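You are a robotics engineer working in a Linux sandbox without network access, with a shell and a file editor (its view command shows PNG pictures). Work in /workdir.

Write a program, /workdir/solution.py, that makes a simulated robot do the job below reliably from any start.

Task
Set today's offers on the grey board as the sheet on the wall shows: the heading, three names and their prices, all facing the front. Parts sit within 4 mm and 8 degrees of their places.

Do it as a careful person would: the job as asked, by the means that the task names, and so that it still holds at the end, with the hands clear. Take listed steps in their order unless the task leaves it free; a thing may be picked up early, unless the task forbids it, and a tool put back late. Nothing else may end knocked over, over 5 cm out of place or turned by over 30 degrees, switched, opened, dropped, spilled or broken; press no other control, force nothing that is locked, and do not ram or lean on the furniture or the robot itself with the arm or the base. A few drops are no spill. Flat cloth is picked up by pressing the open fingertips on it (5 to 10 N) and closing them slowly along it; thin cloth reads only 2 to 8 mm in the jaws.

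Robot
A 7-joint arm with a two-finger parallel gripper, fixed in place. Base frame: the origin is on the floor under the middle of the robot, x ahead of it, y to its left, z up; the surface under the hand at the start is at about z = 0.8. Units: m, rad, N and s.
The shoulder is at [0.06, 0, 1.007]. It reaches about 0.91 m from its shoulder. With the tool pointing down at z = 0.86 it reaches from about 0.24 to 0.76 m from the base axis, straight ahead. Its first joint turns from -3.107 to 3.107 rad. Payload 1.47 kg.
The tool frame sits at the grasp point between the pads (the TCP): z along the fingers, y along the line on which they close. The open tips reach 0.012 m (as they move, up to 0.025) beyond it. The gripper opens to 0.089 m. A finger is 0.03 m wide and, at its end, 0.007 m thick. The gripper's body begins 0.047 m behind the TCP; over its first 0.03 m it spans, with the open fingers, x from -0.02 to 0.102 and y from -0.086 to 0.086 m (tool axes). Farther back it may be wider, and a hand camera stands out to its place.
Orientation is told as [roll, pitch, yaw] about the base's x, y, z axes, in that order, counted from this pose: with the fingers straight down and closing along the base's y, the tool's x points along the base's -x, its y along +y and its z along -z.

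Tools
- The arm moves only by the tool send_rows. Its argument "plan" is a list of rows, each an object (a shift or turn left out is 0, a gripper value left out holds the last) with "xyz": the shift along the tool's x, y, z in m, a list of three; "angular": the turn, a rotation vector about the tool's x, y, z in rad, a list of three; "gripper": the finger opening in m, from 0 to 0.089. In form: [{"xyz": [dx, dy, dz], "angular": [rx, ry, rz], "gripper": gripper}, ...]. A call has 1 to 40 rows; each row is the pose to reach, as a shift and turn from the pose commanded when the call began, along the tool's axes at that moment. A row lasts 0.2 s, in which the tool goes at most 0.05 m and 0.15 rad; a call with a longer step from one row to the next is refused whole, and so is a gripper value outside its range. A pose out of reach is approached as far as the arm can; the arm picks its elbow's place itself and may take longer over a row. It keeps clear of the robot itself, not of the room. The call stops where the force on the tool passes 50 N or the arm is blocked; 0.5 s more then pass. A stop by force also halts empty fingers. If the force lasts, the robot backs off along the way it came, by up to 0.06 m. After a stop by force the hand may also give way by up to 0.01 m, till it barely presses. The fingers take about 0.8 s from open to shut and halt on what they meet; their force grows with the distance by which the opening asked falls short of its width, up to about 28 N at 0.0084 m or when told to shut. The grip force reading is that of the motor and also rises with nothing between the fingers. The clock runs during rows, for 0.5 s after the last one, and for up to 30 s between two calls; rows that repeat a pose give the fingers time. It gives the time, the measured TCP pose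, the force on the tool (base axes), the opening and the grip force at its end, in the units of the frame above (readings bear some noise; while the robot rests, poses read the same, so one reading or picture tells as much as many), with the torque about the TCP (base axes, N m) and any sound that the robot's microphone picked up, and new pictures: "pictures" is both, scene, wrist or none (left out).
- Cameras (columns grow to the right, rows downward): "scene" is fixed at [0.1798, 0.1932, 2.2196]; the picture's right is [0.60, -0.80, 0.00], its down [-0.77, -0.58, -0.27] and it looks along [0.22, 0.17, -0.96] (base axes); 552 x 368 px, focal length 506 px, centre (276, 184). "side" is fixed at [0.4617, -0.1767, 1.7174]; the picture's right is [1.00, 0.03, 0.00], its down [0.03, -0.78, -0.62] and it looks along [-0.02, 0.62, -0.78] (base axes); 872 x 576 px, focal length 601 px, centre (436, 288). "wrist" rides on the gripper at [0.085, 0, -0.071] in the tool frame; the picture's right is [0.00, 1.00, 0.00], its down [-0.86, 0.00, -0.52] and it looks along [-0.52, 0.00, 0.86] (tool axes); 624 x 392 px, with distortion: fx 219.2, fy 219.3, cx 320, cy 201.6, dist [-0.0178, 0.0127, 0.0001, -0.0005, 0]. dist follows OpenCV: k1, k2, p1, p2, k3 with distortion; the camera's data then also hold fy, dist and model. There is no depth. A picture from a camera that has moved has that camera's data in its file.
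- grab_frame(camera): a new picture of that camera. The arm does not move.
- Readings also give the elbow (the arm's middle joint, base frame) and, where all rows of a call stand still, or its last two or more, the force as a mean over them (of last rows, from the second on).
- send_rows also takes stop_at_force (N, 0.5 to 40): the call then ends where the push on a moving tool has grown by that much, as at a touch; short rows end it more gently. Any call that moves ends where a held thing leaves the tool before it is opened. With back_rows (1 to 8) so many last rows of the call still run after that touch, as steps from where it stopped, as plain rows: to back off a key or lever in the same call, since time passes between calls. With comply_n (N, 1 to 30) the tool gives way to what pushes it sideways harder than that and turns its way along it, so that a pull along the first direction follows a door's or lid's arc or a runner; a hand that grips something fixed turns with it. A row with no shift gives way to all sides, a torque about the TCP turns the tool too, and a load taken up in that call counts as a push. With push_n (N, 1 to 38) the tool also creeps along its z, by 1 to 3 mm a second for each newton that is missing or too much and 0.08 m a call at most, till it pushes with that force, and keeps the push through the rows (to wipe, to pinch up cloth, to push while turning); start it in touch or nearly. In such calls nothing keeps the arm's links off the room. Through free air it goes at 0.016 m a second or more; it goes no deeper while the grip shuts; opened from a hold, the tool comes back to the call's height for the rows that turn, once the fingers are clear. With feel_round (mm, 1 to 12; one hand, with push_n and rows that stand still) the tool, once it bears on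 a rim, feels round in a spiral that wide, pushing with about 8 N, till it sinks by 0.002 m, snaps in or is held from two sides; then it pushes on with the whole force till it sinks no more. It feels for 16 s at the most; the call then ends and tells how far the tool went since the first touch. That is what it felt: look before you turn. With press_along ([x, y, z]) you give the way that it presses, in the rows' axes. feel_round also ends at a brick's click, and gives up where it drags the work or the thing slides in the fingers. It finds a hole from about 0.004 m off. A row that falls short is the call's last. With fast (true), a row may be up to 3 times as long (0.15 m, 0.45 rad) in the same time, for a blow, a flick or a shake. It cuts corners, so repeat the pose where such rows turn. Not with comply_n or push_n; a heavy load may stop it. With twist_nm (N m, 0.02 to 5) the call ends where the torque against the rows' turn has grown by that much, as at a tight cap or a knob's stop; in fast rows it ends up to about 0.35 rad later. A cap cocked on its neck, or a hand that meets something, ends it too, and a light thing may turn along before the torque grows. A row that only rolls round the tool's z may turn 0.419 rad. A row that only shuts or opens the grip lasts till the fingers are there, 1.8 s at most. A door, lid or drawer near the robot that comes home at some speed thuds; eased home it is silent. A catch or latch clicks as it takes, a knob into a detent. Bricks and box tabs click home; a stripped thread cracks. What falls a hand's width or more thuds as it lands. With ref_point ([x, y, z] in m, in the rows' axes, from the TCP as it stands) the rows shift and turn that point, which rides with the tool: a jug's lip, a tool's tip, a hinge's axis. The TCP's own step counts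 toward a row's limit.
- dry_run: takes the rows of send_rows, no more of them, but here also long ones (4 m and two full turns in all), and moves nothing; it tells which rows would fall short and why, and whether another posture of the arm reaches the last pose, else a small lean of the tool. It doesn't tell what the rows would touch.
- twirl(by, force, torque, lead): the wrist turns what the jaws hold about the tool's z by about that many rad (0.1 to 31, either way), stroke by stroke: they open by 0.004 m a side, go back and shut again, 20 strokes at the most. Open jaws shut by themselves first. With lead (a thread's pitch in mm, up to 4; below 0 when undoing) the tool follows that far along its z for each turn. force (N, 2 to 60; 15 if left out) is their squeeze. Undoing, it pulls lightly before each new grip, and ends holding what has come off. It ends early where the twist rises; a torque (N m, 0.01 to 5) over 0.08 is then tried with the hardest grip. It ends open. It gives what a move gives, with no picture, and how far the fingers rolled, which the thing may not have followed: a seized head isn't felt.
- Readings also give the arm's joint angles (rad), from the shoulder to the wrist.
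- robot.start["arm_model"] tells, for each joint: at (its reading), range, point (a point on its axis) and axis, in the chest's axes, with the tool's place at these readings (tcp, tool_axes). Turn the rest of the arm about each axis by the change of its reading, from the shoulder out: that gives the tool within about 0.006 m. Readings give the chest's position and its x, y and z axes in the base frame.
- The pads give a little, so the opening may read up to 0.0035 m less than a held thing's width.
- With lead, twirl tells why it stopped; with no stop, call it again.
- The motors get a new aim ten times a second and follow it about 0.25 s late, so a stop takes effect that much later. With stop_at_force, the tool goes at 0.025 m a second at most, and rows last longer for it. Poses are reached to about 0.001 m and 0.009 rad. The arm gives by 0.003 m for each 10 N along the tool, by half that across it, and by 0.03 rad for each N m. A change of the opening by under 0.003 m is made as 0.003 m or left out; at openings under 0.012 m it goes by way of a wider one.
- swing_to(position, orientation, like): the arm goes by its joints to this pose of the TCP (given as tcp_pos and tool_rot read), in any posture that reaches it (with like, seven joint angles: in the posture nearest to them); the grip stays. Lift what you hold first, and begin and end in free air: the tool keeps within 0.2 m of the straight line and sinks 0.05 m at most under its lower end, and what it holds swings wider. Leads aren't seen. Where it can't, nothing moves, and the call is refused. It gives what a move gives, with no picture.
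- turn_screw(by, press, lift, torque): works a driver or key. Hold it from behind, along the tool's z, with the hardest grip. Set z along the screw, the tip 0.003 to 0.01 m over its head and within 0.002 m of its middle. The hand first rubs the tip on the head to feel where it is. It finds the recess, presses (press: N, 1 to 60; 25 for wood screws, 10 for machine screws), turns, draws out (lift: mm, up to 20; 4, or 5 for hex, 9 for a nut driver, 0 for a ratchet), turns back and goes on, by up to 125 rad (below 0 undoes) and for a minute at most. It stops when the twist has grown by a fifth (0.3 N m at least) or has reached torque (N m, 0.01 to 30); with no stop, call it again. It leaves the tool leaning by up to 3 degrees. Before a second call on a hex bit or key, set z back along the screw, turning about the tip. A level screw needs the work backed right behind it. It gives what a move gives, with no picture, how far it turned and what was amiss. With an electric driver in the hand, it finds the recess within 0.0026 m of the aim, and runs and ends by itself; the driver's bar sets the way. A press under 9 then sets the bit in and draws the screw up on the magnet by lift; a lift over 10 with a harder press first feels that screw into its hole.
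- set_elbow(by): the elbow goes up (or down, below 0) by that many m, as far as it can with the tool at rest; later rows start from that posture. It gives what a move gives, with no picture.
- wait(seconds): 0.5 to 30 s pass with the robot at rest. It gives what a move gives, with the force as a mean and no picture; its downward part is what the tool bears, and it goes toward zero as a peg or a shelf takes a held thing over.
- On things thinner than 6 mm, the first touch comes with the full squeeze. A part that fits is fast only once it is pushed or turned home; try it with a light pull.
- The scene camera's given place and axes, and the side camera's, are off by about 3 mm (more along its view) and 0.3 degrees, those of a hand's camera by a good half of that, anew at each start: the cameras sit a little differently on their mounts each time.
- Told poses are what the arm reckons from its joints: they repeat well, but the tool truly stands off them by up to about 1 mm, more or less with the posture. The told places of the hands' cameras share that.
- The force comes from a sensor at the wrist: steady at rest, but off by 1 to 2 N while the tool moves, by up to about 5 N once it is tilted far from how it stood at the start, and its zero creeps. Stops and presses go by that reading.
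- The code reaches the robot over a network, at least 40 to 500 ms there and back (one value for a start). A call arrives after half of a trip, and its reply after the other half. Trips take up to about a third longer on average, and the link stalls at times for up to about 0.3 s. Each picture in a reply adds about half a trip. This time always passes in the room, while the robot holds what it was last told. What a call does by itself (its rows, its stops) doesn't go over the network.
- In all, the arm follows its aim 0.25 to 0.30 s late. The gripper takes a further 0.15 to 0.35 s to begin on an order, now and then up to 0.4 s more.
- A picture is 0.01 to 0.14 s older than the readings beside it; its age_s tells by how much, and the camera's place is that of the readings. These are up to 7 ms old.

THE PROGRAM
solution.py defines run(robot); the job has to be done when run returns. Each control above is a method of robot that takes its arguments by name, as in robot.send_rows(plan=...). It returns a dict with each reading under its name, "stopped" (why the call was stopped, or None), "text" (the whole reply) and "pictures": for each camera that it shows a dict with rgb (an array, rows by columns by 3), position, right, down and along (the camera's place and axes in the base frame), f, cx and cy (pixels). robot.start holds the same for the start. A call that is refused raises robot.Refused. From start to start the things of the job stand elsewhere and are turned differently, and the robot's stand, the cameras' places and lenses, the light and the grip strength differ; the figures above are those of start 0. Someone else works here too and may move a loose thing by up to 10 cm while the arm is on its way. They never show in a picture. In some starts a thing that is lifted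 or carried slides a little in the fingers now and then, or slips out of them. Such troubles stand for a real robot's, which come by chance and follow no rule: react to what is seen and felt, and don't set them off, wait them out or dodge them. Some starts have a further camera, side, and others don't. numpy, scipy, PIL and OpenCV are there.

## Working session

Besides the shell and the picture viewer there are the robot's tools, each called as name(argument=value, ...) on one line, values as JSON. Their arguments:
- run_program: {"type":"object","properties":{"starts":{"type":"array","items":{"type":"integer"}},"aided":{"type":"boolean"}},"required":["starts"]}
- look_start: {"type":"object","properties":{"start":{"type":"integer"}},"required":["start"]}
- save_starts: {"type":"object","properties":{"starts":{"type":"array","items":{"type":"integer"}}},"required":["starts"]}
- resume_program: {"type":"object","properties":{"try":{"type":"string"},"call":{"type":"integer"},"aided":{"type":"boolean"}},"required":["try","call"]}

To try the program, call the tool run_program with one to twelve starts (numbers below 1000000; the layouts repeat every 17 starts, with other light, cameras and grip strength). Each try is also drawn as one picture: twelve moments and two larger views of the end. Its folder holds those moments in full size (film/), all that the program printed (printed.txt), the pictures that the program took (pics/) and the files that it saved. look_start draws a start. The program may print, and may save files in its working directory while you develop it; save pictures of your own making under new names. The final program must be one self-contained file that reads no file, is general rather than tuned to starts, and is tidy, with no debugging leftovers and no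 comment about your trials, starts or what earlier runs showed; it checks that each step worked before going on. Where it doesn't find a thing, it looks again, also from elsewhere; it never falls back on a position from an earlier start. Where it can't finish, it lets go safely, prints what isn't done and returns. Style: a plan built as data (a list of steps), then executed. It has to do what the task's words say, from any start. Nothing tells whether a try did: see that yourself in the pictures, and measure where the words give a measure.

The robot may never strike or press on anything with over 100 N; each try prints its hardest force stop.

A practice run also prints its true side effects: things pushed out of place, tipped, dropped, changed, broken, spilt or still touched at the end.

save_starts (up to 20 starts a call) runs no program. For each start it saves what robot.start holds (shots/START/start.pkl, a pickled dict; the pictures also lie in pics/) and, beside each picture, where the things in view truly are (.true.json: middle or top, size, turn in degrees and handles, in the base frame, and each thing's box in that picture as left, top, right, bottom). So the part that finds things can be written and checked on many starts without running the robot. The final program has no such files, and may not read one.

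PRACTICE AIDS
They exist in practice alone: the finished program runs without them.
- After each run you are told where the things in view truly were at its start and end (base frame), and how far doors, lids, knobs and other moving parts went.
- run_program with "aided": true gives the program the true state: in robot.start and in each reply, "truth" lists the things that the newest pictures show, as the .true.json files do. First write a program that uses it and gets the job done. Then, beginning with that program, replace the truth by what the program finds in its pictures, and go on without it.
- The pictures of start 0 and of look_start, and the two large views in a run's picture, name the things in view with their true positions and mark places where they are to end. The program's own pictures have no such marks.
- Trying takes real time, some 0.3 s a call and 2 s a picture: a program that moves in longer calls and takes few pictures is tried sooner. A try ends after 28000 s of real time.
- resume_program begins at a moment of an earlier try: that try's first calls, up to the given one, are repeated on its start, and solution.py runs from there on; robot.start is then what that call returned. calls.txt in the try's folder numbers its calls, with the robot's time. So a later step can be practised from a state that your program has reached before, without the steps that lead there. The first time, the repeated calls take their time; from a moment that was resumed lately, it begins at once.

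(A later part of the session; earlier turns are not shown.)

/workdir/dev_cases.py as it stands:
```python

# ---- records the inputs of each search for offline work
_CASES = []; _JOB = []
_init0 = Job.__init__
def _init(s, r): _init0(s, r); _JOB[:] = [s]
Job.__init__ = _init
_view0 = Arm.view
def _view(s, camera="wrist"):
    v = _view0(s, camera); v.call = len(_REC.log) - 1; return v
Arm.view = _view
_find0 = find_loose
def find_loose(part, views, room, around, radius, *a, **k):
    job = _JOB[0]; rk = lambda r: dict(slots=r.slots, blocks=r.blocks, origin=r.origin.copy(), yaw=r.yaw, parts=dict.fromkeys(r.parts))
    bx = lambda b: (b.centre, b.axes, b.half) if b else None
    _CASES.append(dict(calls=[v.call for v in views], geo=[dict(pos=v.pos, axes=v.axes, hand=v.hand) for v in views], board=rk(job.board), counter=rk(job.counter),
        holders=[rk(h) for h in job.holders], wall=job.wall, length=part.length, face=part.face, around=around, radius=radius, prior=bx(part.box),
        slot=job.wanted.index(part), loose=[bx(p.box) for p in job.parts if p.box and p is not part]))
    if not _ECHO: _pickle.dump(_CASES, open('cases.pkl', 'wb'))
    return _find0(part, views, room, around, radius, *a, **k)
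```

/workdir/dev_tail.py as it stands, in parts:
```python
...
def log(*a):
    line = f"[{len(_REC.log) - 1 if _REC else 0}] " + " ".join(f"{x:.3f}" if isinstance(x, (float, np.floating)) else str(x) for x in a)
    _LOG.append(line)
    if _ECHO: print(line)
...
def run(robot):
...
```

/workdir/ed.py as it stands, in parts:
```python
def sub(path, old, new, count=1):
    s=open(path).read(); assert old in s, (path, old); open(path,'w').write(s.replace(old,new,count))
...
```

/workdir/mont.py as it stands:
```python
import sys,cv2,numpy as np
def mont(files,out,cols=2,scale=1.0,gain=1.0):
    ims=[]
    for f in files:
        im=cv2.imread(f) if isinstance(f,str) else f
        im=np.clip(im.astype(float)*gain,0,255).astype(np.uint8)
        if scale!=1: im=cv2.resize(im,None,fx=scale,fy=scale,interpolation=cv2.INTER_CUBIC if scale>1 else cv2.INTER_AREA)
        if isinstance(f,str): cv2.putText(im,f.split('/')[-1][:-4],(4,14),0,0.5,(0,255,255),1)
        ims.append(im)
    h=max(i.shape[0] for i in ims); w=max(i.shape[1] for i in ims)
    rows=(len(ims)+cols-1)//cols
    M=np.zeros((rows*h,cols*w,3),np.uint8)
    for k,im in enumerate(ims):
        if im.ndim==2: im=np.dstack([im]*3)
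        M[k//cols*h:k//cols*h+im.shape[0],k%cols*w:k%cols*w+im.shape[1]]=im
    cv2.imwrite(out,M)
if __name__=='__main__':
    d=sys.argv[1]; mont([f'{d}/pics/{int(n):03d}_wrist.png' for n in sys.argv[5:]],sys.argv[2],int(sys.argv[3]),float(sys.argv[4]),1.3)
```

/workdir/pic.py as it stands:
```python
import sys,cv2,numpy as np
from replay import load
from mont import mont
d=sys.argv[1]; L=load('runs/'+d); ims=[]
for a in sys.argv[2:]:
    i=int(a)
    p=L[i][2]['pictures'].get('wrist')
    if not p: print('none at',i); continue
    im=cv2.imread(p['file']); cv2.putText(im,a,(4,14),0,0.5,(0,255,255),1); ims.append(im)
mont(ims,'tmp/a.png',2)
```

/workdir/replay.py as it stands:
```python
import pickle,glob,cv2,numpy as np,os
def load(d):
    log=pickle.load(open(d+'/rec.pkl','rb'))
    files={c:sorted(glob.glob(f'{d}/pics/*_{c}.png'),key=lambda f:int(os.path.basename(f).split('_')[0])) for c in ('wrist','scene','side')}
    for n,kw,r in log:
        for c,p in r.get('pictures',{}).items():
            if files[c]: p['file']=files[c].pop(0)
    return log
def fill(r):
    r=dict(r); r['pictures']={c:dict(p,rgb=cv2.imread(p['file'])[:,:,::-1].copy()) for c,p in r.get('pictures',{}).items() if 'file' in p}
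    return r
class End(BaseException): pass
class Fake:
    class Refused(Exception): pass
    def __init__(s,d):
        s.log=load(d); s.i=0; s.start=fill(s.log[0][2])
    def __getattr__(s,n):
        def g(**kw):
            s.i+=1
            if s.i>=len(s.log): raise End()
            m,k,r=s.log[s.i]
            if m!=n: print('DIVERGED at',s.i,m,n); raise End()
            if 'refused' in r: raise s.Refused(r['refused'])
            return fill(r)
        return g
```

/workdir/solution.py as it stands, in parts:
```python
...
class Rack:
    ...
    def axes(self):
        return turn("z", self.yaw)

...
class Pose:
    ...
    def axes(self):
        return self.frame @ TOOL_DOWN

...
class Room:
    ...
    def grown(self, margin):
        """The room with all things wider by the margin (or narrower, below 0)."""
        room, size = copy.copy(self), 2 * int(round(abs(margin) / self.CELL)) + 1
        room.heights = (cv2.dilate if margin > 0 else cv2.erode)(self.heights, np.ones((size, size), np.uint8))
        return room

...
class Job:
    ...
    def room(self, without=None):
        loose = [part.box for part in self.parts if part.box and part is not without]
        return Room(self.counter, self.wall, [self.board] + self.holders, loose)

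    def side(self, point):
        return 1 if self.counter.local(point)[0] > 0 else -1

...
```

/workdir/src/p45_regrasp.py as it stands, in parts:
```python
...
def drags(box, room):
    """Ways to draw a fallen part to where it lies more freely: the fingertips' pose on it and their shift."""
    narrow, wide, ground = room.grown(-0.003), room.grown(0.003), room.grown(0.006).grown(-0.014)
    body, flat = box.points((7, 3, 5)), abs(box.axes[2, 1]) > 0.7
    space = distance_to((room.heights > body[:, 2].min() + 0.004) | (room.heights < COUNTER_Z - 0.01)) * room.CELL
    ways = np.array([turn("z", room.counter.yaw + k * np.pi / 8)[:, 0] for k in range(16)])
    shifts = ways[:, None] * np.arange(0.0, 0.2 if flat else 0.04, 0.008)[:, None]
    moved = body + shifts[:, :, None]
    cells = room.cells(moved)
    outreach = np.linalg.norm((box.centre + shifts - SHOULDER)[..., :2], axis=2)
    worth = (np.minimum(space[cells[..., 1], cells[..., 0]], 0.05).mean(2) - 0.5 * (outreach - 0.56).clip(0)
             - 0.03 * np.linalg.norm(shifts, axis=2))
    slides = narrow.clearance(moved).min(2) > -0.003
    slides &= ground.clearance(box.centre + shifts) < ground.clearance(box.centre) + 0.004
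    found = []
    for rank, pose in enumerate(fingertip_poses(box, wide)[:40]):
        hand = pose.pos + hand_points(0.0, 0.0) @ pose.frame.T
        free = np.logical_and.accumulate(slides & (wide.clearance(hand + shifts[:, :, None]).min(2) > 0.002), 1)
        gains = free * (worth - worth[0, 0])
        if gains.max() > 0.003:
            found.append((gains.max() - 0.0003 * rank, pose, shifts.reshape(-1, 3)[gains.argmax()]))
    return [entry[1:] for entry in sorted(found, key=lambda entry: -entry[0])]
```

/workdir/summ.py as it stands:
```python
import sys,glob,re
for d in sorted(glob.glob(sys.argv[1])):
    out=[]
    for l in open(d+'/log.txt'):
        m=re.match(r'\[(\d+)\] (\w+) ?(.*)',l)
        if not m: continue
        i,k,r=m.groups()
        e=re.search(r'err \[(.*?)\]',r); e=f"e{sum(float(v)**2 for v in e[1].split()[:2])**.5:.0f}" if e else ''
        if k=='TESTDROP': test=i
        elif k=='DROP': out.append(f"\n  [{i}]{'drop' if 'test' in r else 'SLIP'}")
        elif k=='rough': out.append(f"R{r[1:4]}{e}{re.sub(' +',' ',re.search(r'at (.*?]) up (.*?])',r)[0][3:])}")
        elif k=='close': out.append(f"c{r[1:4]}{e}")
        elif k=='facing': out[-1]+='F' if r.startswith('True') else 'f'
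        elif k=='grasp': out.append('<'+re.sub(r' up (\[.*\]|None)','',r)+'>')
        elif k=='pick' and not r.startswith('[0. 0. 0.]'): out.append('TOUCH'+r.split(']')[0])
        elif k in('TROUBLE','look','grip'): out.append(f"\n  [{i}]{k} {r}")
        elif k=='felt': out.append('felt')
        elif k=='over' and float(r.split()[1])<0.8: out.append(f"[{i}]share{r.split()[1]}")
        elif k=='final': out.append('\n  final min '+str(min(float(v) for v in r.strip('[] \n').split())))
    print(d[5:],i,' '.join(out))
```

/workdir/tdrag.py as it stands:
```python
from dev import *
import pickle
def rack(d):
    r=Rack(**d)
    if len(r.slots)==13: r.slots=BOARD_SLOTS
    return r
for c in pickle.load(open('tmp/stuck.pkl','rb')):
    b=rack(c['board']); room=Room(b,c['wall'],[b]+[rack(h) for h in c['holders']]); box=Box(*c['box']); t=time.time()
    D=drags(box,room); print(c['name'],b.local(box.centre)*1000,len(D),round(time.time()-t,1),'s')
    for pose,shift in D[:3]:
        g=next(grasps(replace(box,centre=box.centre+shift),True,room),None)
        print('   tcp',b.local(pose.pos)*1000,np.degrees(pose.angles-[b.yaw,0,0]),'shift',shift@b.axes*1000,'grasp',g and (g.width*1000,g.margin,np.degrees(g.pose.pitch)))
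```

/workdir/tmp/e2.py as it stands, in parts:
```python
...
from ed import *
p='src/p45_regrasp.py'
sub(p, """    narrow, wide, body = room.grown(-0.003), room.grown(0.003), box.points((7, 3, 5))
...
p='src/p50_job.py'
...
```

```bash
cd /workdir && python3 - <<'EOF'
from ed import *
sub('src/p45_regrasp.py', "- 0.5 * (outreach - 0.56).clip(0)", "- 0.3 * (outreach - 0.62).clip(0)")
sub('src/p45_regrasp.py', "room.grown(0.006).grown(-0.014)", "room.grown(0.006).grown(-0.025)")
sub('summ.py', "        elif k=='felt'", "        elif k in('drag','touch','drawn','early','BELIEF','FAILED'): out.append(k+re.sub(' +',' ',r)[:60])\n        elif k=='rack' and int(i)>18: out.append('rack'+re.sub(' +',' ',r)[:22])\n        elif k=='felt'")
sub('summ.py', "elif k=='felt': out.append('felt')", "elif k=='felt' and float(r.split()[0])<8: out.append('feltfail')")
open('dev_force.py','w').write('''
# ---- test-only: forces drags, and spoils what the job believes about the racks
_regrasps0 = Job.regrasps
_rng = _random.Random(5)
def _regrasps(self, part, front):
    if getattr(part, 'dragged', 0) < 1 and drags(part.box, self.room(part)) and abs(part.box.axes[2, 2]) < 0.99:
        part.dragged = 1; return iter(())
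    return _regrasps0(self, part, front)
Job.regrasps = _regrasps
_set0 = Job.set_part
def _set(self, part, slot):
    rng = self.arm.robot.rng
    if part.rack and rng.random() < 0.15:
        h = part.rack; s = np.array([self.side(h.origin) * rng.uniform(0, 0.03), -rng.uniform(0.0, 0.09), 0])
        h.origin = h.origin + self.counter.axes @ s; h.yaw += rng.uniform(-0.2, 0.2); log('BELIEF holder', s * 1000)
    elif rng.random() < 0.12:
        s = np.array([rng.uniform(-0.05, 0.05), -rng.uniform(0.0, 0.05), 0])
        self.board.origin = self.board.origin + self.counter.axes @ s; self.board.yaw += rng.uniform(-0.1, 0.1); log('BELIEF board', s * 1000)
    return _set0(self, part, slot)
Job.set_part = _set
''')
EOF
cat > build.sh <<'EOF'
if [ "$1" = drop ]; then cat src/p[0-9]*.py dev_tail.py dev_drop.py $2 dev_collect.py dev_cases.py > solution.py; else cat src/p[0-9]*.py dev_tail.py dev_cases.py > solution.py; fi
python3 -c "import solution"
EOF
python3 tdrag.py | grep -A1 "^0"; cat dev_collect.py | head -5; sh build.sh drop dev_force.py; python3 - <<'EOF'
import solution as S
from replay import *
S._ECHO=True
try: S.run(Fake('runs/014_start104'))
except End: print('end')
EOF
```

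```text
013.9/90 [132.8 162.7   4. ] 0 0.1 s
013.9/148 [133.6  16.2  24.3] 3 0.1 s
   tcp [136.5   1.9  75.2] [-210.     0.    17.2] shift [ 22.6 -22.6   0. ] grasp (np.float64(8.0), 0.004, np.float64(52.00120218030069))
--
014.109/59 [-279.6  -41.5   21.6] 40 0.5 s
   tcp [-279.6  -41.5   49.8] [0. 0. 0.] shift [59.1 24.5  0. ] grasp (np.float64(48.0), 0.004, np.float64(37.50000000000072))
--
014.109/241 [-279.5   -7.8   21.7] 40 0.5 s
   tcp [-279.5   -7.8   49.9] [-0.  0.  0.] shift [39.6 39.6  0. ] grasp (np.float64(48.0), 0.004, np.float64(-37.49999999978302))
_take0 = Job.take
_carry0 = Job.carry
def _carry2(self, *poses, **o):
    if len(poses) == 4 and abs(poses[3].pos[2] - poses[0].pos[2] - 0.058) < 1e-6: self.arm.robot.arm_once()
    return _carry0(self, *poses, **o)
[1] board 0.737 0.995
[6] cal 0.995 [0.504 0.362 0.799] -44.946 [ 0.177 -1.101  0.943  1.336 -1.59  -0.947]
[9] rack -1 [0.895 0.895 0.378 0.439] [0.308 0.529 0.799] -53.837
[11] fronts 0.950 798.948
[13] rack 1 [0.414 0.391 0.988 0.988] [0.641 0.138 0.799] -46.578
[15] fronts 0.970 798.971
[15] scores [ 4  2  0  3  8  5  6 12 13  7 15 14 11] [0.959 0.984 0.982 0.954 0.987 0.959 0.98  0.978 0.969 0.971 0.985 0.969 0.974]
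[17] hover 4 0.980 [ 0.294 -0.207  0.01 ]
[22] over 0 1.000 [ 0.293 -0.051 -0.027] grip [ 0.134 -0.069  0.167] [-0.124 -0.004  0.206]
[23] depth 12.762 [0.5, 0.0, 2.2]
[25] BELIEF board [  1.525 -25.017   0.   ]
[26] hover 2 0.960 [-0.059  0.242  0.016]
[30] TROUBLE 1 Trouble('the arm did not get through (it fell short)') 
[36] look failed
[37] look failed
[38] look failed
[39] look failed
[39] TROUBLE 1 Trouble('the place could not be looked at') 
[41] look failed
[42] look failed
[43] look failed
[44] look failed
[44] TROUBLE 1 Trouble('the place could not be looked at') 
[44] FAILED 
Not done: set name 1 (the place could not be looked at).
[44] BELIEF board [-25.953 -13.545   0.   ]
[45] TROUBLE 2 Trouble('the arm did not get through (it fell short)') 
[46] TROUBLE 2 Trouble('the arm did not get through (it fell short)') 
[47] TROUBLE 2 Trouble('the arm did not get through (it fell short)') 
[47] FAILED 
Not done: set name 2 (the arm did not get through (it fell short)).
[47] BELIEF holder [ -7.188 -70.713   0.   ]
[48] TROUBLE 3 Trouble('the arm did not get through (it fell short)') 
[49] TROUBLE 3 Trouble('the arm did not get through (it fell short)') 
[50] TROUBLE 3 Trouble("the arm did not get through (stopped in row 10: the force on the tool changed by as much as was asked; the commanded pose now lies on the row's line, as far along as the tool got)") 
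[50] FAILED 
Not done: set name 3 (the arm did not get through (stopped in row 10: the force on the tool changed by as much as was asked; the commanded pose now lies on the row's line, as far along as the tool got)).
[51] TROUBLE 4 Trouble('the arm did not get through (it fell short)') 
[52] TROUBLE 4 Trouble('the arm did not get through (it fell short)') 
[54] hover 3 0.970 [ 0.301 -0.046  0.003]
[58] TROUBLE 4 Trouble('the arm did not get through (it fell short)') 
[62] FAILED 
Not done: set digit 1 of price 1 (the arm did not get through (it fell short)).
[63] hover 0 0.990 [-0.227  0.202 -0.013]
[67] TROUBLE 5 Trouble('the arm did not get through (it fell short)') 
[73] look failed
[74] look failed
[75] look failed
[76] look failed
[76] TROUBLE 5 Trouble('the place could not be looked at') 
[78] look failed
[79] look failed
[80] look failed
[81] look failed
[81] TROUBLE 5 Trouble('the place could not be looked at') 
[81] FAILED 
Not done: set digit 2 of price 1 (the place could not be looked at).
[81] BELIEF board [-47.645 -34.973   0.   ]
[82] TROUBLE 6 Trouble('the arm did not get through (it fell short)') 
[83] TROUBLE 6 Trouble('the arm did not get through (it fell short)') 
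[84] TROUBLE 6 Trouble('the arm did not get through (it fell short)') 
[84] FAILED 
Not done: set digit 3 of price 1 (the arm did not get through (it fell short)).
[85] TROUBLE 7 Trouble('the arm did not get through (it fell short)') 
[86] TROUBLE 7 Trouble('the arm did not get through (it fell short)') 
[87] TROUBLE 7 Trouble('the arm did not get through (it fell short)') 
[87] FAILED 
Not done: set digit 1 of price 2 (the arm did not get through (it fell short)).
[88] TROUBLE 8 Trouble('the arm did not get through (it fell short)') 
[89] TROUBLE 8 Trouble('the arm did not get through (it fell short)') 
[90] hover 8 0.820 [-0.102 -0.709  0.017]
[94] TESTDROP
[94] DROP 0.008 stopped in row 1: the held thing left the tool (test) [0.128 0.046 0.154]
[96] look failed
[97] look failed
[98] look failed
[99] look failed
[99] TROUBLE 8 Trouble('the place could not be looked at') 
[99] FAILED 
Not done: set digit 2 of price 2 (the place could not be looked at).
[100] TROUBLE 9 Trouble('the arm did not get through (it fell short)') 
[101] TROUBLE 9 Trouble('the arm did not get through (it fell short)') 
[102] TROUBLE 9 Trouble('the arm did not get through (it fell short)') 
[102] FAILED 
Not done: set digit 3 of price 2 (the arm did not get through (it fell short)).
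[103] TROUBLE 10 Trouble('the arm did not get through (it fell short)') 
[104] TROUBLE 10 Trouble('the arm did not get through (it fell short)') 
[105] TROUBLE 10 Trouble('the arm did not get through (it fell short)') 
[105] FAILED 
Not done: set digit 1 of price 3 (the arm did not get through (it fell short)).
[106] TROUBLE 11 Trouble('the arm did not get through (it fell short)') 
[107] TROUBLE 11 Trouble('the arm did not get through (it fell short)') 
[108] TROUBLE 11 Trouble('the arm did not get through (it fell short)') 
[108] FAILED 
Not done: set digit 2 of price 3 (the arm did not get through (it fell short)).
[109] TROUBLE 12 Trouble('the arm did not get through (it fell short)') 
[110] TROUBLE 12 Trouble('the arm did not get through (it fell short)') 
[111] TROUBLE 12 Trouble('the arm did not get through (it fell short)') 
[111] FAILED 
Not done: set digit 3 of price 3 (the arm did not get through (it fell short)).
[112] FAILED 
Not done: make the board agree with the sheet (the arm did not get through (it fell short)).
[113] FAILED 
Not done: move the hand clear (the arm did not get through (it fell short)).
real s 11 cpu 12
```

run_program(starts=[1,7,9,13,16,11], aided=true)

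```text
start 1: the program ran to its end; ended at 2150 s after 650 calls; force stops 0; side effects: none; picture: runs/015_start1/film.png
truly, at the start (base frame, m): heading plate middle [0.353, 0.651, 0.83], turned -40.0 degrees; noodle name plate middle [0.285, 0.572, 0.83], turned -40.0 degrees; number seven tile middle [0.595, 0.225, 0.83], turned -42.0 degrees; number eight tile middle [0.551, 0.176, 0.83], turned -42.0 degrees; number zero tile middle [0.598, 0.133, 0.83], turned -42.0 degrees; salt name plate middle [0.218, 0.493, 0.83], turned -40.0 degrees; number eight tile middle [0.687, 0.231, 0.83], turned -42.0 degrees; number two tile middle [0.734, 0.188, 0.83], turned -42.0 degrees; number five tile middle [0.646, 0.09, 0.83], turned -42.0 degrees; vinegar name plate middle [0.319, 0.612, 0.83], turned -40.0 degrees; number seven tile middle [0.731, 0.28, 0.83], turned -42.0 degrees; number four tile middle [0.684, 0.323, 0.83], turned -42.0 degrees; number zero tile middle [0.64, 0.274, 0.83], turned -42.0 degrees; offers board middle [0.504, 0.433, 0.851], turned -45.0 degrees; number three tile middle [0.643, 0.182, 0.83], turned -42.0 degrees; number tile holder middle [0.665, 0.206, 0.809], turned -42.0 degrees
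truly, at the end (base frame, m): heading plate middle [0.562, 0.492, 0.914], turned -45.0 degrees; noodle name plate middle [0.484, 0.492, 0.888], turned -45.0 degrees; number seven tile middle [0.461, 0.359, 0.836], turned -45.0 degrees; number eight tile middle [0.564, 0.413, 0.888], turned -45.0 degrees; number zero tile middle [0.589, 0.387, 0.888], turned -45.0 degrees; salt name plate middle [0.445, 0.453, 0.862], turned -45.0 degrees; number eight tile middle [0.501, 0.398, 0.862], turned -45.0 degrees; number two tile middle [0.525, 0.373, 0.862], turned -45.0 degrees; number five tile middle [0.549, 0.349, 0.862], turned -45.0 degrees; vinegar name plate middle [0.418, 0.428, 0.832], turned -45.0 degrees; number seven tile middle [0.539, 0.437, 0.888], turned -45.0 degrees; number four tile middle [0.486, 0.335, 0.836], turned -45.0 degrees; number zero tile middle [0.511, 0.31, 0.836], turned -45.0 degrees; offers board middle [0.504, 0.433, 0.851], turned -45.0 degrees; polenta name plate middle [0.255, 0.532, 0.83], turned -42.0 degrees; name plate holder middle [0.288, 0.572, 0.809], turned -41.0 degrees
Not done: set name 3 (the fallen part lies where the fingers cannot get at it).
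cut off by the test harness
real s 2142 cpu 469

start 7: the program ran to its end; ended at 815 s after 263 calls; force stops 0; side effects: none; picture: runs/015_start7/film.png
truly, at the start (base frame, m): heading plate middle [0.278, 0.685, 0.83], turned -42.0 degrees; noodle name plate middle [0.208, 0.607, 0.83], turned -42.0 degrees; number seven tile middle [0.488, 0.21, 0.83], turned -52.0 degrees; number eight tile middle [0.436, 0.169, 0.83], turned -52.0 degrees; number zero tile middle [0.475, 0.119, 0.83], turned -52.0 degrees; salt name plate middle [0.139, 0.53, 0.83], turned -42.0 degrees; number eight tile middle [0.579, 0.201, 0.83], turned -52.0 degrees; number two tile middle [0.619, 0.151, 0.83], turned -52.0 degrees; number five tile middle [0.515, 0.069, 0.83], turned -52.0 degrees; vinegar name plate middle [0.243, 0.646, 0.83], turned -42.0 degrees; number seven tile middle [0.631, 0.242, 0.83], turned -52.0 degrees; number four tile middle [0.591, 0.292, 0.83], turned -52.0 degrees; number zero tile middle [0.539, 0.251, 0.83], turned -52.0 degrees; offers board middle [0.398, 0.398, 0.851], turned -45.0 degrees; polenta name plate middle [0.174, 0.569, 0.83], turned -42.0 degrees; name plate holder middle [0.208, 0.607, 0.809], turned -42.0 degrees
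truly, at the end (base frame, m): heading plate middle [0.456, 0.456, 0.914], turned -45.0 degrees; noodle name plate middle [0.378, 0.457, 0.888], turned -45.0 degrees; number seven tile middle [0.355, 0.324, 0.836], turned -45.0 degrees; number eight tile middle [0.457, 0.377, 0.888], turned -45.0 degrees; number zero tile middle [0.405, 0.274, 0.836], turned -45.0 degrees; salt name plate middle [0.339, 0.418, 0.862], turned -45.0 degrees; number eight tile middle [0.394, 0.363, 0.862], turned -45.0 degrees; number two tile middle [0.419, 0.338, 0.862], turned -45.0 degrees; number five tile middle [0.444, 0.313, 0.862], turned -45.0 degrees; vinegar name plate middle [0.3, 0.379, 0.836], turned -45.0 degrees; number seven tile middle [0.433, 0.402, 0.888], turned -45.0 degrees; number four tile middle [0.379, 0.299, 0.836], turned -45.0 degrees; number zero tile middle [0.482, 0.352, 0.888], turned -45.0 degrees; offers board middle [0.398, 0.398, 0.851], turned -45.0 degrees; number three tile middle [0.527, 0.16, 0.83], turned -52.0 degrees; polenta name plate middle [0.176, 0.57, 0.83], turned -42.0 degrees
real s 672 cpu 103

start 9: the program ran to its end; ended at 1601 s after 466 calls; force stops 0; side effects: none; picture: runs/015_start9/film.png
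truly, at the start (base frame, m): heading plate middle [0.449, 0.574, 0.83], turned -49.0 degrees; noodle name plate middle [0.37, 0.506, 0.83], turned -49.0 degrees; number seven tile middle [0.66, 0.163, 0.83], turned -46.0 degrees; number eight tile middle [0.613, 0.117, 0.83], turned -46.0 degrees; number zero tile middle [0.657, 0.071, 0.83], turned -46.0 degrees; salt name plate middle [0.291, 0.439, 0.83], turned -49.0 degrees; number eight tile middle [0.752, 0.163, 0.83], turned -46.0 degrees; number two tile middle [0.797, 0.117, 0.83], turned -46.0 degrees; number five tile middle [0.702, 0.025, 0.83], turned -46.0 degrees; vinegar name plate middle [0.409, 0.54, 0.83], turned -49.0 degrees; number seven tile middle [0.8, 0.209, 0.83], turned -46.0 degrees; number four tile middle [0.755, 0.255, 0.83], turned -46.0 degrees; number zero tile middle [0.708, 0.209, 0.83], turned -46.0 degrees; polenta name plate middle [0.33, 0.472, 0.83], turned -49.0 degrees; name plate holder middle [0.37, 0.506, 0.809], turned -49.0 degrees
truly, at the end (base frame, m): heading plate middle [0.633, 0.421, 0.914], turned -45.0 degrees; noodle name plate middle [0.554, 0.422, 0.888], turned -45.0 degrees; number seven tile middle [0.532, 0.289, 0.836], turned -45.0 degrees; number eight tile middle [0.634, 0.342, 0.888], turned -45.0 degrees; number zero tile middle [0.581, 0.239, 0.836], turned -45.0 degrees; salt name plate middle [0.516, 0.383, 0.862], turned -45.0 degrees; number eight tile middle [0.57, 0.328, 0.862], turned -45.0 degrees; number two tile middle [0.595, 0.303, 0.862], turned -45.0 degrees; number five tile middle [0.621, 0.278, 0.862], turned -45.0 degrees; vinegar name plate middle [0.477, 0.344, 0.836], turned -45.0 degrees; number seven tile middle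 [0.61, 0.366, 0.888], turned -45.0 degrees; number four tile middle [0.557, 0.264, 0.836], turned -45.0 degrees; number zero tile middle [0.66, 0.317, 0.888], turned -45.0 degrees; offers board middle [0.575, 0.362, 0.851], turned -45.0 degrees; polenta name plate middle [0.33, 0.472, 0.83], turned -49.0 degrees; number three tile middle [0.704, 0.117, 0.83], turned -46.0 degrees
Not done: set digit 2 of price 3 (the board or a holder was not found).
real s 1454 cpu 198

start 13: the program ran to its end; ended at 1014 s after 375 calls; force stops 0; side effects: none; picture: runs/015_start13/film.png
truly, at the start (base frame, m): heading plate middle [0.359, 0.595, 0.83], turned -36.0 degrees; noodle name plate middle [0.297, 0.511, 0.83], turned -36.0 degrees; number seven tile middle [0.555, 0.167, 0.83], turned -45.0 degrees; number eight tile middle [0.508, 0.121, 0.83], turned -45.0 degrees; number zero tile middle [0.553, 0.075, 0.83], turned -45.0 degrees; salt name plate middle [0.235, 0.427, 0.83], turned -36.0 degrees; number eight tile middle [0.647, 0.168, 0.83], turned -45.0 degrees; number two tile middle [0.692, 0.123, 0.83], turned -45.0 degrees; number five tile middle [0.598, 0.03, 0.83], turned -45.0 degrees; vinegar name plate middle [0.328, 0.553, 0.83], turned -36.0 degrees; number seven tile middle [0.694, 0.215, 0.83], turned -45.0 degrees; number four tile middle [0.649, 0.26, 0.83], turned -45.0 degrees; number zero tile middle [0.602, 0.214, 0.83], turned -45.0 degrees; offers board middle [0.468, 0.327, 0.851], turned -45.0 degrees; number three tile middle [0.6, 0.122, 0.83], turned -45.0 degrees; polenta name plate middle [0.266, 0.469, 0.83], turned -36.0 degrees
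truly, at the end (base frame, m): heading plate middle [0.527, 0.385, 0.914], turned -45.0 degrees; noodle name plate middle [0.448, 0.387, 0.888], turned -45.0 degrees; number seven tile middle [0.426, 0.254, 0.836], turned -45.0 degrees; number eight tile middle [0.529, 0.306, 0.888], turned -45.0 degrees; number zero tile middle [0.553, 0.281, 0.888], turned -45.0 degrees; salt name plate middle [0.409, 0.348, 0.862], turned -45.0 degrees; number eight tile middle [0.353, 0.211, 0.824], turned 135.0 degrees; number two tile middle [0.489, 0.267, 0.862], turned -45.0 degrees; number five tile middle [0.514, 0.243, 0.862], turned -45.0 degrees; vinegar name plate middle [0.371, 0.308, 0.836], turned -45.0 degrees; number seven tile middle [0.503, 0.331, 0.888], turned -45.0 degrees; number four tile middle [0.45, 0.229, 0.836], turned -45.0 degrees; number zero tile middle [0.475, 0.203, 0.836], turned -44.0 degrees; offers board middle [0.468, 0.327, 0.851], turned -45.0 degrees; number three tile middle [0.6, 0.122, 0.83], turned -45.0 degrees; polenta name plate middle [0.266, 0.469, 0.83], turned -36.0 degrees
Not done: set digit 1 of price 2 (the part does not go into its slot).
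Not done: set digit 1 of price 2 anew (the part does not go into its slot).
Not done: make the board agree with the sheet (not right: digit 1 of price 2).
real s 899 cpu 102

start 16: the program ran to its end; ended at 2095 s after 663 calls; force stops 0; side effects: none; picture: runs/015_start16/film.png
truly, at the start (base frame, m): heading plate middle [0.389, 0.499, 0.83], turned -35.0 degrees; noodle name plate middle [0.329, 0.413, 0.83], turned -35.0 degrees; number seven tile middle [0.631, 0.067, 0.83], turned -39.0 degrees; number eight tile middle [0.589, 0.015, 0.83], turned -39.0 degrees; number zero tile middle [0.639, -0.025, 0.83], turned -39.0 degrees; salt name plate middle [0.27, 0.328, 0.83], turned -35.0 degrees; number eight tile middle [0.722, 0.078, 0.83], turned -39.0 degrees; number two tile middle [0.772, 0.039, 0.83], turned -39.0 degrees; number five tile middle [0.689, -0.065, 0.83], turned -39.0 degrees; vinegar name plate middle [0.359, 0.456, 0.83], turned -35.0 degrees; number seven tile middle [0.763, 0.13, 0.83], turned -39.0 degrees; number four tile middle [0.713, 0.17, 0.83], turned -39.0 degrees; number zero tile middle [0.672, 0.118, 0.83], turned -39.0 degrees; polenta name plate middle [0.3, 0.371, 0.83], turned -35.0 degrees; name plate holder middle [0.329, 0.413, 0.809], turned -35.0 degrees
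truly, at the end (base frame, m): heading plate middle [0.562, 0.28, 0.914], turned -45.0 degrees; noodle name plate middle [0.484, 0.28, 0.888], turned -45.0 degrees; number seven tile middle [0.61, 0.046, 0.83], turned -39.0 degrees; number eight tile middle [0.33, 0.16, 0.824], turned 136.0 degrees; number zero tile middle [0.564, 0.2, 0.888], turned -45.0 degrees; salt name plate middle [0.445, 0.241, 0.862], turned -45.0 degrees; number eight tile middle [0.386, 0.104, 0.824], turned 135.0 degrees; number two tile middle [0.43, 0.033, 0.804], turned 45.0 degrees; number five tile middle [0.67, -0.085, 0.83], turned -38.0 degrees; vinegar name plate middle [0.406, 0.202, 0.836], turned -45.0 degrees; number seven tile middle [0.539, 0.225, 0.888], turned -45.0 degrees; number four tile middle [0.693, 0.15, 0.83], turned -39.0 degrees; number zero tile middle [0.652, 0.097, 0.83], turned -39.0 degrees; offers board middle [0.504, 0.221, 0.851], turned -45.0 degrees; number three tile middle [0.658, 0.005, 0.83], turned -39.0 degrees; number tile holder middle [0.681, 0.032, 0.809], turned -39.0 degrees
Not done: set digit 2 of price 1 (the board or a holder was not found).
Not done: set digit 1 of price 2 (the board or a holder was not found).
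cut off by the test harness
real s 2375 cpu 533

start 11: the program ran to its end; ended at 945 s after 346 calls; force stops 0; side effects: none; picture: runs/015_start11/film.png
truly, at the start (base frame, m): heading plate middle [0.373, 0.633, 0.83], turned -50.0 degrees; noodle name plate middle [0.293, 0.566, 0.83], turned -50.0 degrees; number seven tile middle [0.606, 0.26, 0.83], turned -48.0 degrees; number eight tile middle [0.556, 0.217, 0.83], turned -48.0 degrees; number zero tile middle [0.599, 0.169, 0.83], turned -48.0 degrees; salt name plate middle [0.213, 0.5, 0.83], turned -50.0 degrees; number eight tile middle [0.698, 0.257, 0.83], turned -48.0 degrees; number two tile middle [0.74, 0.209, 0.83], turned -48.0 degrees; number five tile middle [0.642, 0.121, 0.83], turned -48.0 degrees; vinegar name plate middle [0.333, 0.6, 0.83], turned -50.0 degrees; number seven tile middle [0.747, 0.3, 0.83], turned -48.0 degrees; number four tile middle [0.704, 0.348, 0.83], turned -48.0 degrees; number zero tile middle [0.655, 0.304, 0.83], turned -48.0 degrees; offers board middle [0.468, 0.398, 0.851], turned -45.0 degrees; polenta name plate middle [0.253, 0.533, 0.83], turned -50.0 degrees; name plate holder middle [0.293, 0.566, 0.809], turned -50.0 degrees
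truly, at the end (base frame, m): heading plate middle [0.527, 0.456, 0.914], turned -45.0 degrees; noodle name plate middle [0.448, 0.457, 0.888], turned -45.0 degrees; number seven tile middle [0.426, 0.324, 0.836], turned -45.0 degrees; number eight tile middle [0.528, 0.376, 0.888], turned -45.0 degrees; number zero tile middle [0.351, 0.282, 0.824], turned 135.0 degrees; salt name plate middle [0.409, 0.419, 0.862], turned -45.0 degrees; number eight tile middle [0.464, 0.363, 0.862], turned -45.0 degrees; number two tile middle [0.489, 0.338, 0.862], turned -45.0 degrees; number five tile middle [0.514, 0.313, 0.862], turned -45.0 degrees; vinegar name plate middle [0.371, 0.379, 0.836], turned -45.0 degrees; number seven tile middle [0.504, 0.402, 0.888], turned -45.0 degrees; number four tile middle [0.451, 0.299, 0.836], turned -45.0 degrees; number zero tile middle [0.553, 0.352, 0.888], turned -45.0 degrees; offers board middle [0.468, 0.398, 0.851], turned -45.0 degrees; polenta name plate middle [0.254, 0.535, 0.83], turned -50.0 degrees; number three tile middle [0.649, 0.213, 0.83], turned -49.0 degrees
Not done: set digit 3 of price 3 (the board or a holder was not found).
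Not done: make the board agree with the sheet (the board or a holder was not found).
real s 824 cpu 104
```

```bash
cd /workdir && python3 summ.py 'runs/015_start1[13]' | cut -c1-900; python3 summ.py 'runs/015_start[79]' | cut -c1-900
```

```text
015_start11 345 BELIEFholder [ -2.29 -10.863 0. ] rack-1 [1. 1.] [0.281 0.55 
  [58]drop R.77e0[-197 -14 22] up [0. 1. 0.] c.72e0f drag[-22.627 22.627 0. ] [-45.17 0. 0. ] touch[ 0.348 -0.274 0.552] [-0.3, 0.2, 0.5] drawn[ 1.153 -0.374 0.252] [-0.1, -1.2, 5.0] None c.65e0f <w48 m4 r0 p38 >p-52> c.51e0F <w8 m4 r0 p-0 >p0> c.39e1F <w8 m4 r0 p-45 >p45> c.57e1F <w8 m4 r0 p-0> BELIEFholder [ 1.496 -63.971 0. ] rack1 [0.966 0.966] [0.627 BELIEFboard [ -9.831 -37.242 0. ] [224]share0.302 rack-1 [0.355 0.374] [0.45 rack-1 [0.448 0.634] [0.45 rack-1 [0.302 0.588] [0.44 rack-1 [0.371 0.713] [0.44 early-36.355 [234]share0.371 rack-1 [0.596 0.61 ] [0.44 rack-1 [0.732 0.713] [0.44 early-36.255 [242]share0.362 rack-1 [0.597 0.646] [0.44 rack-1 [0.413 0.624] [0.45 rack-1 [0.328 0.59 ] [0.44 rack-1 [0.351 0.647] [0.45 
  [248]TROUBLE 12 Trouble('the board or a holder was not found')  c.31e1F <w8 m4 r0 p-0> [266]share0.130 rack-1 [0.618 0.608] [0.44 rack-1 [0.725 0.724] [0.44 [272]share0.208 rack-1 [0.637 0.637] [0.44 rack-1 [0.425 0.669] [0.45 rack-1 [0.323 0.587] [0.44 rack-1 [0.395 0.625] [0.45 
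  [277]TROUBLE 12 Trouble('the board or a holder was not found')  c.29e1F <w8 m4 r-0 p0> early-35.583 [297]share0.279 rack-1 [0.61 0.606] [0.447 rack-1 [0.722 0.716] [0.44 early-35.255 [305]share0.388 rack-1 [0.629 0.613] [0.44 rack-1 [0.663 0.714] [0.44 early-35.055 [313]share0.368 rack-1 [0.62 0.615] [0.447 rack-1 [0.458 0.657] [0.45 rack-1 [0.267 0.592] [0.44 rack-1 [0.417 0.656] [0.45 
  [319]TROUBLE 12 Trouble('the board or a holder was not found')  FAILED 
  final min 0.013 rack-1 [0.647 0.651] [0.44 rack-1 [0.565 0.566] [0.43 rack-1 [0.411 0.609] [0.44 rack-1 [0.411 0.609] [0.45 FAILED
015_start13 373 BELIEFboard [ 48.787 -10.684 0. ] [59]share0.049 rack1 [0.272 0.952] [0.47  BELIEFboard [-21.789 -14.593 0. ] 
  [92]drop R.55e1[233 16 42] up [-0. -0. 1.] c.65e1F <w8 m4 r-0 p-0> [109]share0.055 rack-1 [0.238 0.717] [0.44 early-36.480 [116]share0.653 early-14.146 [120]share0.661 early-14.759 [124]share0.667 
  [126]TROUBLE 7 Trouble('the part does not go into its slot')  c.26e1F <w8 m4 r-0 p0> [145]share0.645 [149]share0.654 [153]share0.630 [157]share0.614 
  [159]TROUBLE 7 Trouble('the part does not go into its slot')  c.28e1F <w8 m4 r-0 p0> early-36.507 [177]share0.648 early-15.288 [181]share0.659 early-15.089 [185]share0.669 early-15.610 [189]share0.661 
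  [191]TROUBLE 7 Trouble('the part does not go into its slot')  FAILED [203]share0.551 [212]share0.478 rack-1 [0.197 0.692] [0.44 rack-1 [0.642 0.647] [0.44 rack-1 [0.214 0.235] [0.59 rack-1 [0.177 0.815] [0.46 BELIEFholder [ 11.407 -82.281 0. ] rack1 [0.977 0.981] [0.624 
  final min 0.33 BELIEFboard [ 23.661 -45.885 0. ] c.22e1F <w8 m1 r-0 p0> [273]share0.156 rack1 [0.27 0.338] [0.449  rack1 [0.606 0.818] [0.469 [279]share0.688 [283]share0.688 [287]share0.706 
  [289]TROUBLE 7 Trouble('the part does not go into its slot')  c.26e2F <w8 m4 r0 p-0> [308]share0.375 rack-1 [0.201 0.259] [0.57 rack-1 [0.253 0.584] [0.44 rack-1 [0.224 0.317] [0.59 rack-1 [0.197 0.288] [0.42 
  [313]TROUBLE 7 Trouble('the board or a holder was not found')  c.25e1F <w8 m4 r-0 p-0> [331]share0.719 [335]share0.742 [339]share0.742 [343]share0.656 
  [345]TROUBLE 7 Trouble('the part does not go into its slot')  FAILED R.30e1[ 22 -28 62] up [0. 0. 1.] c.44e1F <w8 m4 r0 p0> 
  final min 0.263 FAILED
015_start7 262 BELIEFholder [-29.294 -19.987 0. ] rack-1 [0.993 0.993] [0.20 
  [40]drop R.53e2[-279 -40 21] up [ 0. 1. -0.] c.52e1f drag[59.128 24.492 0. ] [-45.001 0. 0. ] touch[0.175 0.337 0.388] [-0.1, 0.2, 0.4] drawn[ 2.347 -0.07 0.288] [0.0, 0.8, 3.3] None c.58e1 c.46e1f drag[51.737 21.43 0. ] [-45.001 0. 0. ] touch[0.536 0.492 0.488] [-0.4, 0.2, 0.6] drawn[0.399 1.523 0.288] [-0.4, -0.1, 3.3] None c.69e0f <w48 m4 r0 p37 >p-52> c.21e0F <w8 m4 r-0 p45 >p-45> c.26e1 c.34e1F <w8 m4 r-0 p0> BELIEFholder [-19.07 -61.232 0. ] rack-1 [0.996 0.996] [0.18 BELIEFboard [ 1.391 -34.669 0. ] [149]share0.061 rack1 [0.387 0.993] [0.397 BELIEFholder [ 22.887 -45.439 0. ] rack1 [1. 1.] [0.553 0.18  
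  [174]drop R.23e2[142 13 24] up [ 0. -0. 1.] c.29e2F <w8 m1 r-0 p0> BELIEFholder [ 11.348 -15.74 0. ] rack1 [0.995 0.995] [0.553 
  final min 0.935
015_start9 464 BELIEFholder [-11.787 -25.661 0. ] rack-1 [0.938 0.938] [0.36 
  [52]drop R.52e2[-87 -66 48] up [-0. 0. 1.] c.47e2F <w8 m4 r0 p0> 
  [101]drop R.33e2[142 -84 9] up [-0.42 0.91 -0.01] c.30e2F drag[ -0. -72. 0.] [-303.022 0. 0. ] touch[ 0.968 -0.968 0.336] [-0.5, 0.5, 0.3] drawn[ 1.09 -0.366 0.436] [0.2, 0.8, 3.5] None c.35e2F <w48 m4 r0 p0 >p-0> 
  [127]SLIP R.43e3[ 52 -166 9] up [-0.48 0.88 0.01] c.32e2F <w30 m4 r-0 p-0 >p0> c.36e2F <w30 m4 r-0 p-37 >p52> c.27e2F <w8 m4 r0 p-0> BELIEFboard [ 28.475 -46.751 0. ] [190]share0.000 rack1 [0.506 0.648] [0.548 rack1 [0.632 0.656] [0.6 0 rack1 [0.223 0.556] [0.549 rack1 [0.357 0.62 ] [0.599 
  [195]TROUBLE 7 Trouble('the board or a holder was not found')  c.29e2F <w8 m4 r-0 p0> [214]share0.057 rack1 [0.618 0.955] [0.573 
  [249]drop R.37e3[ -2 -131 4] up [-0. 1. 0.] c.35e2f drag[ -0. -32. 0.] [-290.305 0. 0. ] touch[ 0.936 -1.137 0.636] [-0.1, 0.1, 0.7] drawn[ 1.767 -0.014 0.436] [0.4, 0.9, 4.7] None c.38e3f <w30 m4 r-0 p52 >p-38> c.32e2F <w8 m4 r-0 p-45 >p45> c.27e2F <w8 m4 r0 p45 >p-45> c.32e2F <w8 m4 r-0 p0> BELIEFboard [ 37.908 -30.274 0. ] [335]share0.000 rack1 [0.278 0.581] [0.564 rack1 [0.341 0.364] [0.689 rack1 [0.415 0.563] [0.554 rack1 [0.292 0.662] [0.599 
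  [340]TROUBLE 11 Trouble('the board or a holder was not found')  c.31e2F <w8 m4 r0 p-0> [359]share0.000 rack1 [0.242 0.6 ] [0.564  rack1 [0.405 0.405] [0.684 rack1 [0.351 0.409] [0.56  rack1 [0.343 0.648] [0.599 
  [365]TROUBLE 11 Trouble('the board or a holder was not found')  c.28e2F <w8 m4 r0 p-0> [383]share0.000 rack1 [0.254 0.306] [0.557 rack1 [0.292 0.43 ] [0.682 rack1 [0.354 0.383] [0.55  rack1 [0.667 0.634] [0.601 
  [388]TROUBLE 11 Trouble('the board or a holder was not found')  FAILED [400]share0.182 rack1 [0.277 0.642] [0.567 rack1 [0.275 0.258] [0.678 rack1 [0.416 0.643] [0.567 rack1 [0.294 0.25 ] [0.599 
  [405]TROUBLE 12 Trouble('the board or a holder was not found')  c.28e2F <w8 m4 r-0 p0> [424]share0.041 rack1 [0.237 0.969] [0.573 
  final min 0.48 c.30e2F <w8 m4 r0 p-0> 
  final min 0.919
```

```bash
cd /workdir && sed -i "s/elif k=='rack' and int(i)>18: out.append('rack'+re.sub(' +',' ',r)\[:22\])/elif k=='rack' and int(i)>18: out.append('rack'+str(max(float(v) for v in r.split('[')[1].split(']')[0].split()))[:4])/; s/elif k in('drag','touch','drawn','early','BELIEF','FAILED'): out.append(k+re.sub(' +',' ',r)\[:60\])/elif k in('drag','early','BELIEF','FAILED'): out.append(k+re.sub(r'\\\\.\\\\d*','',re.sub(' +',' ',r)).split(']')[0][:30])/" summ.py && python3 summ.py 'runs/015_start1' | cut -c1-700;  python3 summ.py 'runs/015_start16' | cut -c1-500 | head -12
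```

```text
015_start1 647 
  [46]drop R.76e1[-132 -118 17] up [ 0.24 0.97 -0.02] c.76e1F drag[110 -45 0  c.76e1 c.79e1F <w48 m4 r0 p38 >p-52> c.48e2F <w8 m4 r0 p-45 >p45> c.46e1F <w8 m4 r-0 p-0> 
  [119]drop R.54e1[-54 -64 34] up [-0. 0.95 0.33] c.63e1F drag[-29 -12 0  c.66e2 c.59e2F drag[-29 -12 0  c.63e2 c.65e2F drag[-29 -12 0  c.68e1 c.64e1F drag[-29 -12 0  c.68e2 c.61e1F drag[-0 -8 0 c.65e2F drag[-29 -12 0  c.64e1 c.67e1F drag[-29 -12 0  c.63e2 c.63e1F drag[-29 -12 0  c.69e1 c.62e1F drag[-29 -12 0  c.63e2 c.69e1F drag[-29 -12 0  
  [275]TROUBLE 3 Trouble('the fallen part could not be stood up')  c.66e2 c.69e2F c.63e2F drag[-0 -8 0 c.63e2F c.61e2F drag[-29 -12 0  c.68e1 c.68e1F 
  [339]TROUBLE 3 Trouble('the fallen part lies where the fingers cannot get at it')  c.68e1F drag[-29 -12 0  c.64e1 c.63e1F drag[-29 -12 0  c.67e1 c.62e1F 
  [372]TROUBLE 3 Trouble('the fallen part lies where the fingers cannot get at it')  FAILED 
  [404]drop R.49e2[ 72 -78 28] up [-0. 1. -0.] c.53e2f drag[ -0 -32 0 c.35e3 c.37e3f <w48 m4 r0 p0 >p-0> c.36e2f <w30 m4 r0 p52 >p-37> c.19e2F <w8 m4 r0 p0> 
  final min 0.305 c.70e1F drag[-29 -12 0  c.67e2 c.65e1F drag[-0 -8 0 c.63e1F drag[-40 0 0 c.70e1 c.65e1F drag[-40 0 0 c.72e1 c.66e1F drag[-0 -8 0 c.64e1F drag[-29 -12 0  c.68e2 c.65e2F drag[-40 0 0 c.69e1
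015_start16 660 BELIEFholder [-28 -36 0  rack0.96 BELIEFholder [ -6 -17 0  rack0.99 BELIEFboard [ -9 -33 0  
  [80]drop R.71e1[254 137 22] up [-0. 1. 0.] c.82e1f drag[ 0 -80 0 c.77e0f <w30 m4 r-0 p-0 >p0> c.35e1f <w30 m4 r0 p7 >p7> c.34e1f <w30 m4 r-0 p-7 >p-7> c.40e1f <w30 m4 r0 p0 >p-0> c.35e1f <w30 m1 r-0 p45 >p-45> TOUCH[-0.272 -0.13  11.459 c.31e1f <w30 m4 r0 p-8 >p-7> c.34e1f <w48 m4 r-0 p-15 >p-15> c.35e1f <w30 m4 r0 p0 >p0> c.36e1f <w30 m4 r0 p52 >p-37> 
  [320]TROUBLE 5 Trouble('the fallen part could not be stood up')  c.22e1F <w8 m4 r0 p-0> [333]share0.093 rack0.35 rack0.43 rack0.39 rack0.68 
  [338]TROUBLE 5 Trouble('the board or a holder was not found')  c.33e0F <w8 m4 r-0 p0> [355]share0.059 rack0.15 rack0.24 rack0.26 rack0.69 
  [361]TROUBLE 5 Trouble('the board or a holder was not found')  FAILED BELIEFholder [26 -2 0  rack0.98 
  [374]drop R.24e0[152 0 24] up [0. 0. 1.] c.38e1F <w8 m4 r0 p-0> [391]share0.131 rack0.17 rack0.24 rack0.29 rack0.70 [400]share0.543 BELIEFboard [ 10 -31 0  [409]share0.042 rack0.36 rack0.45 rack0.48 rack0.69 
  [415]TROUBLE 7 Trouble('the board or a holder was not found')  c.32e0F <w8 m4 r-0 p-0> [433]share0.013 rack0.36 rack0.44 rack0.66 rack0.64 
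  [438]TROUBLE 7 Trouble('the board or a holder was not found')  c.29e0F <w8 m4 r-0 p0> [455]share0.057 rack0.33 rack0.40 rack0.52 rack0.67 
  [461]TROUBLE 7 Trouble('the board or a holder was not found')  FAILED 
  [471]SLIP R.68e1[262 22 22] up [ 0. 1. -0.] c.82e0f drag[15 36 0  c.63e0f <w48 m4 r-0 p0 >p0> c.35e1f <w30 m4 r0 p0 >p0> c.38e0f <w30 m4 r-0 p0 >p0> c.37e0f <w30 m1 r0 p52 >p-38> TOUCH[ 0.722 -0.238  3.438 c.40e0f <w48 m4 r-0 p-0 >p0> c.36e0f <w30 m1 r0 p52 >p-38> TOUCH[ 0.285 -1.491  3.438 c.36e0f <w48 m4 r-0 p0 >p0> c.35e0f <w30 m4 r0 p0 >p0>
```

```bash
cd /workdir && grep "facing\|grasp\|pick\|straight" runs/015_start16/log.txt | sed -n 2,30p | cut -c1-120 | sed 's/ err.*//; s/  */ /g'; python3 - <<'EOF'
import pickle,collections
L=pickle.load(open('runs/015_start16/rec.pkl','rb'))
k=0
for i,(n,kw,r) in enumerate(L[:200]):
    if n=='dry_run' and 'fall short' in r.get('text',''):
        k+=1
        if k in (1,2,8,20): print(i,r['text'][:420].replace('\n',' | '))
EOF
python3 pic.py 015_start1 126 127 128 129
```

```text
[101] facing False at [258 60 22] up [ 0. 1. -0.]
[102] grasp w30 m4 r-0 p-0 up [0. 1. 0.] >p0
[104] pick [0. 0. 0.] [0.5, 0.3, 0.1]
[115] facing False at [ 18 -152 4] up [0. 1. 0.]
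[134] grasp w30 m4 r0 p7 up [0. 1. 0.] >p7
[136] pick [0. 0. 0.] [0.1, 0.0, 0.3]
[147] facing False at [ 17 -151 4] up [0. 1. 0.]
[168] grasp w30 m4 r-0 p-7 up [0. 1. 0.] >p-7
[170] pick [0. 0. 0.] [-0.6, 0.0, 0.6]
[181] facing False at [ 17 -152 4] up [-0. 1. 0.]
[188] grasp w30 m4 r0 p0 up [0. 1. 0.] >p-0
[190] pick [0. 0. 0.] [-0.3, 0.4, 0.7]
[201] facing False at [ 57 -149 4] up [-0. 1. 0.]
[202] grasp w30 m1 r-0 p45 up [0. 0. 1.] >p-45
[204] pick [-0.272 -0.13 11.459] [0.0, 0.1, 0.4]
[210] facing False at [ 57 -149 4] up [0. 1. 0.]
[247] grasp w30 m4 r0 p-8 up [0. 1. 0.] >p-7
[249] pick [0. 0. 0.] [0.0, 0.3, 0.3]
[260] facing False at [ 17 -151 4] up [0. 1. 0.]
[277] grasp w48 m4 r-0 p-15 up [0. 1. 0.] >p-15
[280] pick [0. 0. 0.] [0.3, 0.6, 0.3]
[291] facing False at [ 57 -149 4] up [-0. 1. 0.]
[293] straightened [0.473, -0.52, -0.003, 2.124, -0.007, 1.539, -1.998]
[296] grasp w30 m4 r0 p0 up [0. 1. 0.] >p0
[298] pick [0. 0. 0.] [0.0, 0.6, 0.8]
[309] facing False at [ 56 -150 4] up [0. 1. 0.]
[310] grasp w30 m4 r0 p52 up [0. 0. 1.] >p-37
[313] pick [0. 0. 0.] [-0.3, 0.9, 1.1]
[325] facing True at [ 16 -131 24] up [0. 0. 1.]
90 would fall short: row 5, 6, 7, 8, 9, 10 (row 5: joint 7 at its end (1 is at the shoulder); short by 0.001 m and 1.571 rad; another posture of the arm reaches the last pose)
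91 would fall short: row 5, 6, 7, 8, 9, 10 (row 5: joint 7 at its end (1 is at the shoulder); short by 0.002 m and 1.344 rad; another posture of the arm reaches the last pose)
121 would fall short: row 5, 6, 7, 8, 9, 10, 11 (row 5: joint 2, 7 at its end (1 is at the shoulder); short by 0.002 m and 0.855 rad; another posture of the arm reaches the last pose)
133 would fall short: row 9, 10, 11, 12, 13 (row 9: joint 2, 7 at its end (1 is at the shoulder); short by 0.001 m and 0.087 rad; another posture of the arm reaches the last pose)
none at 129
```

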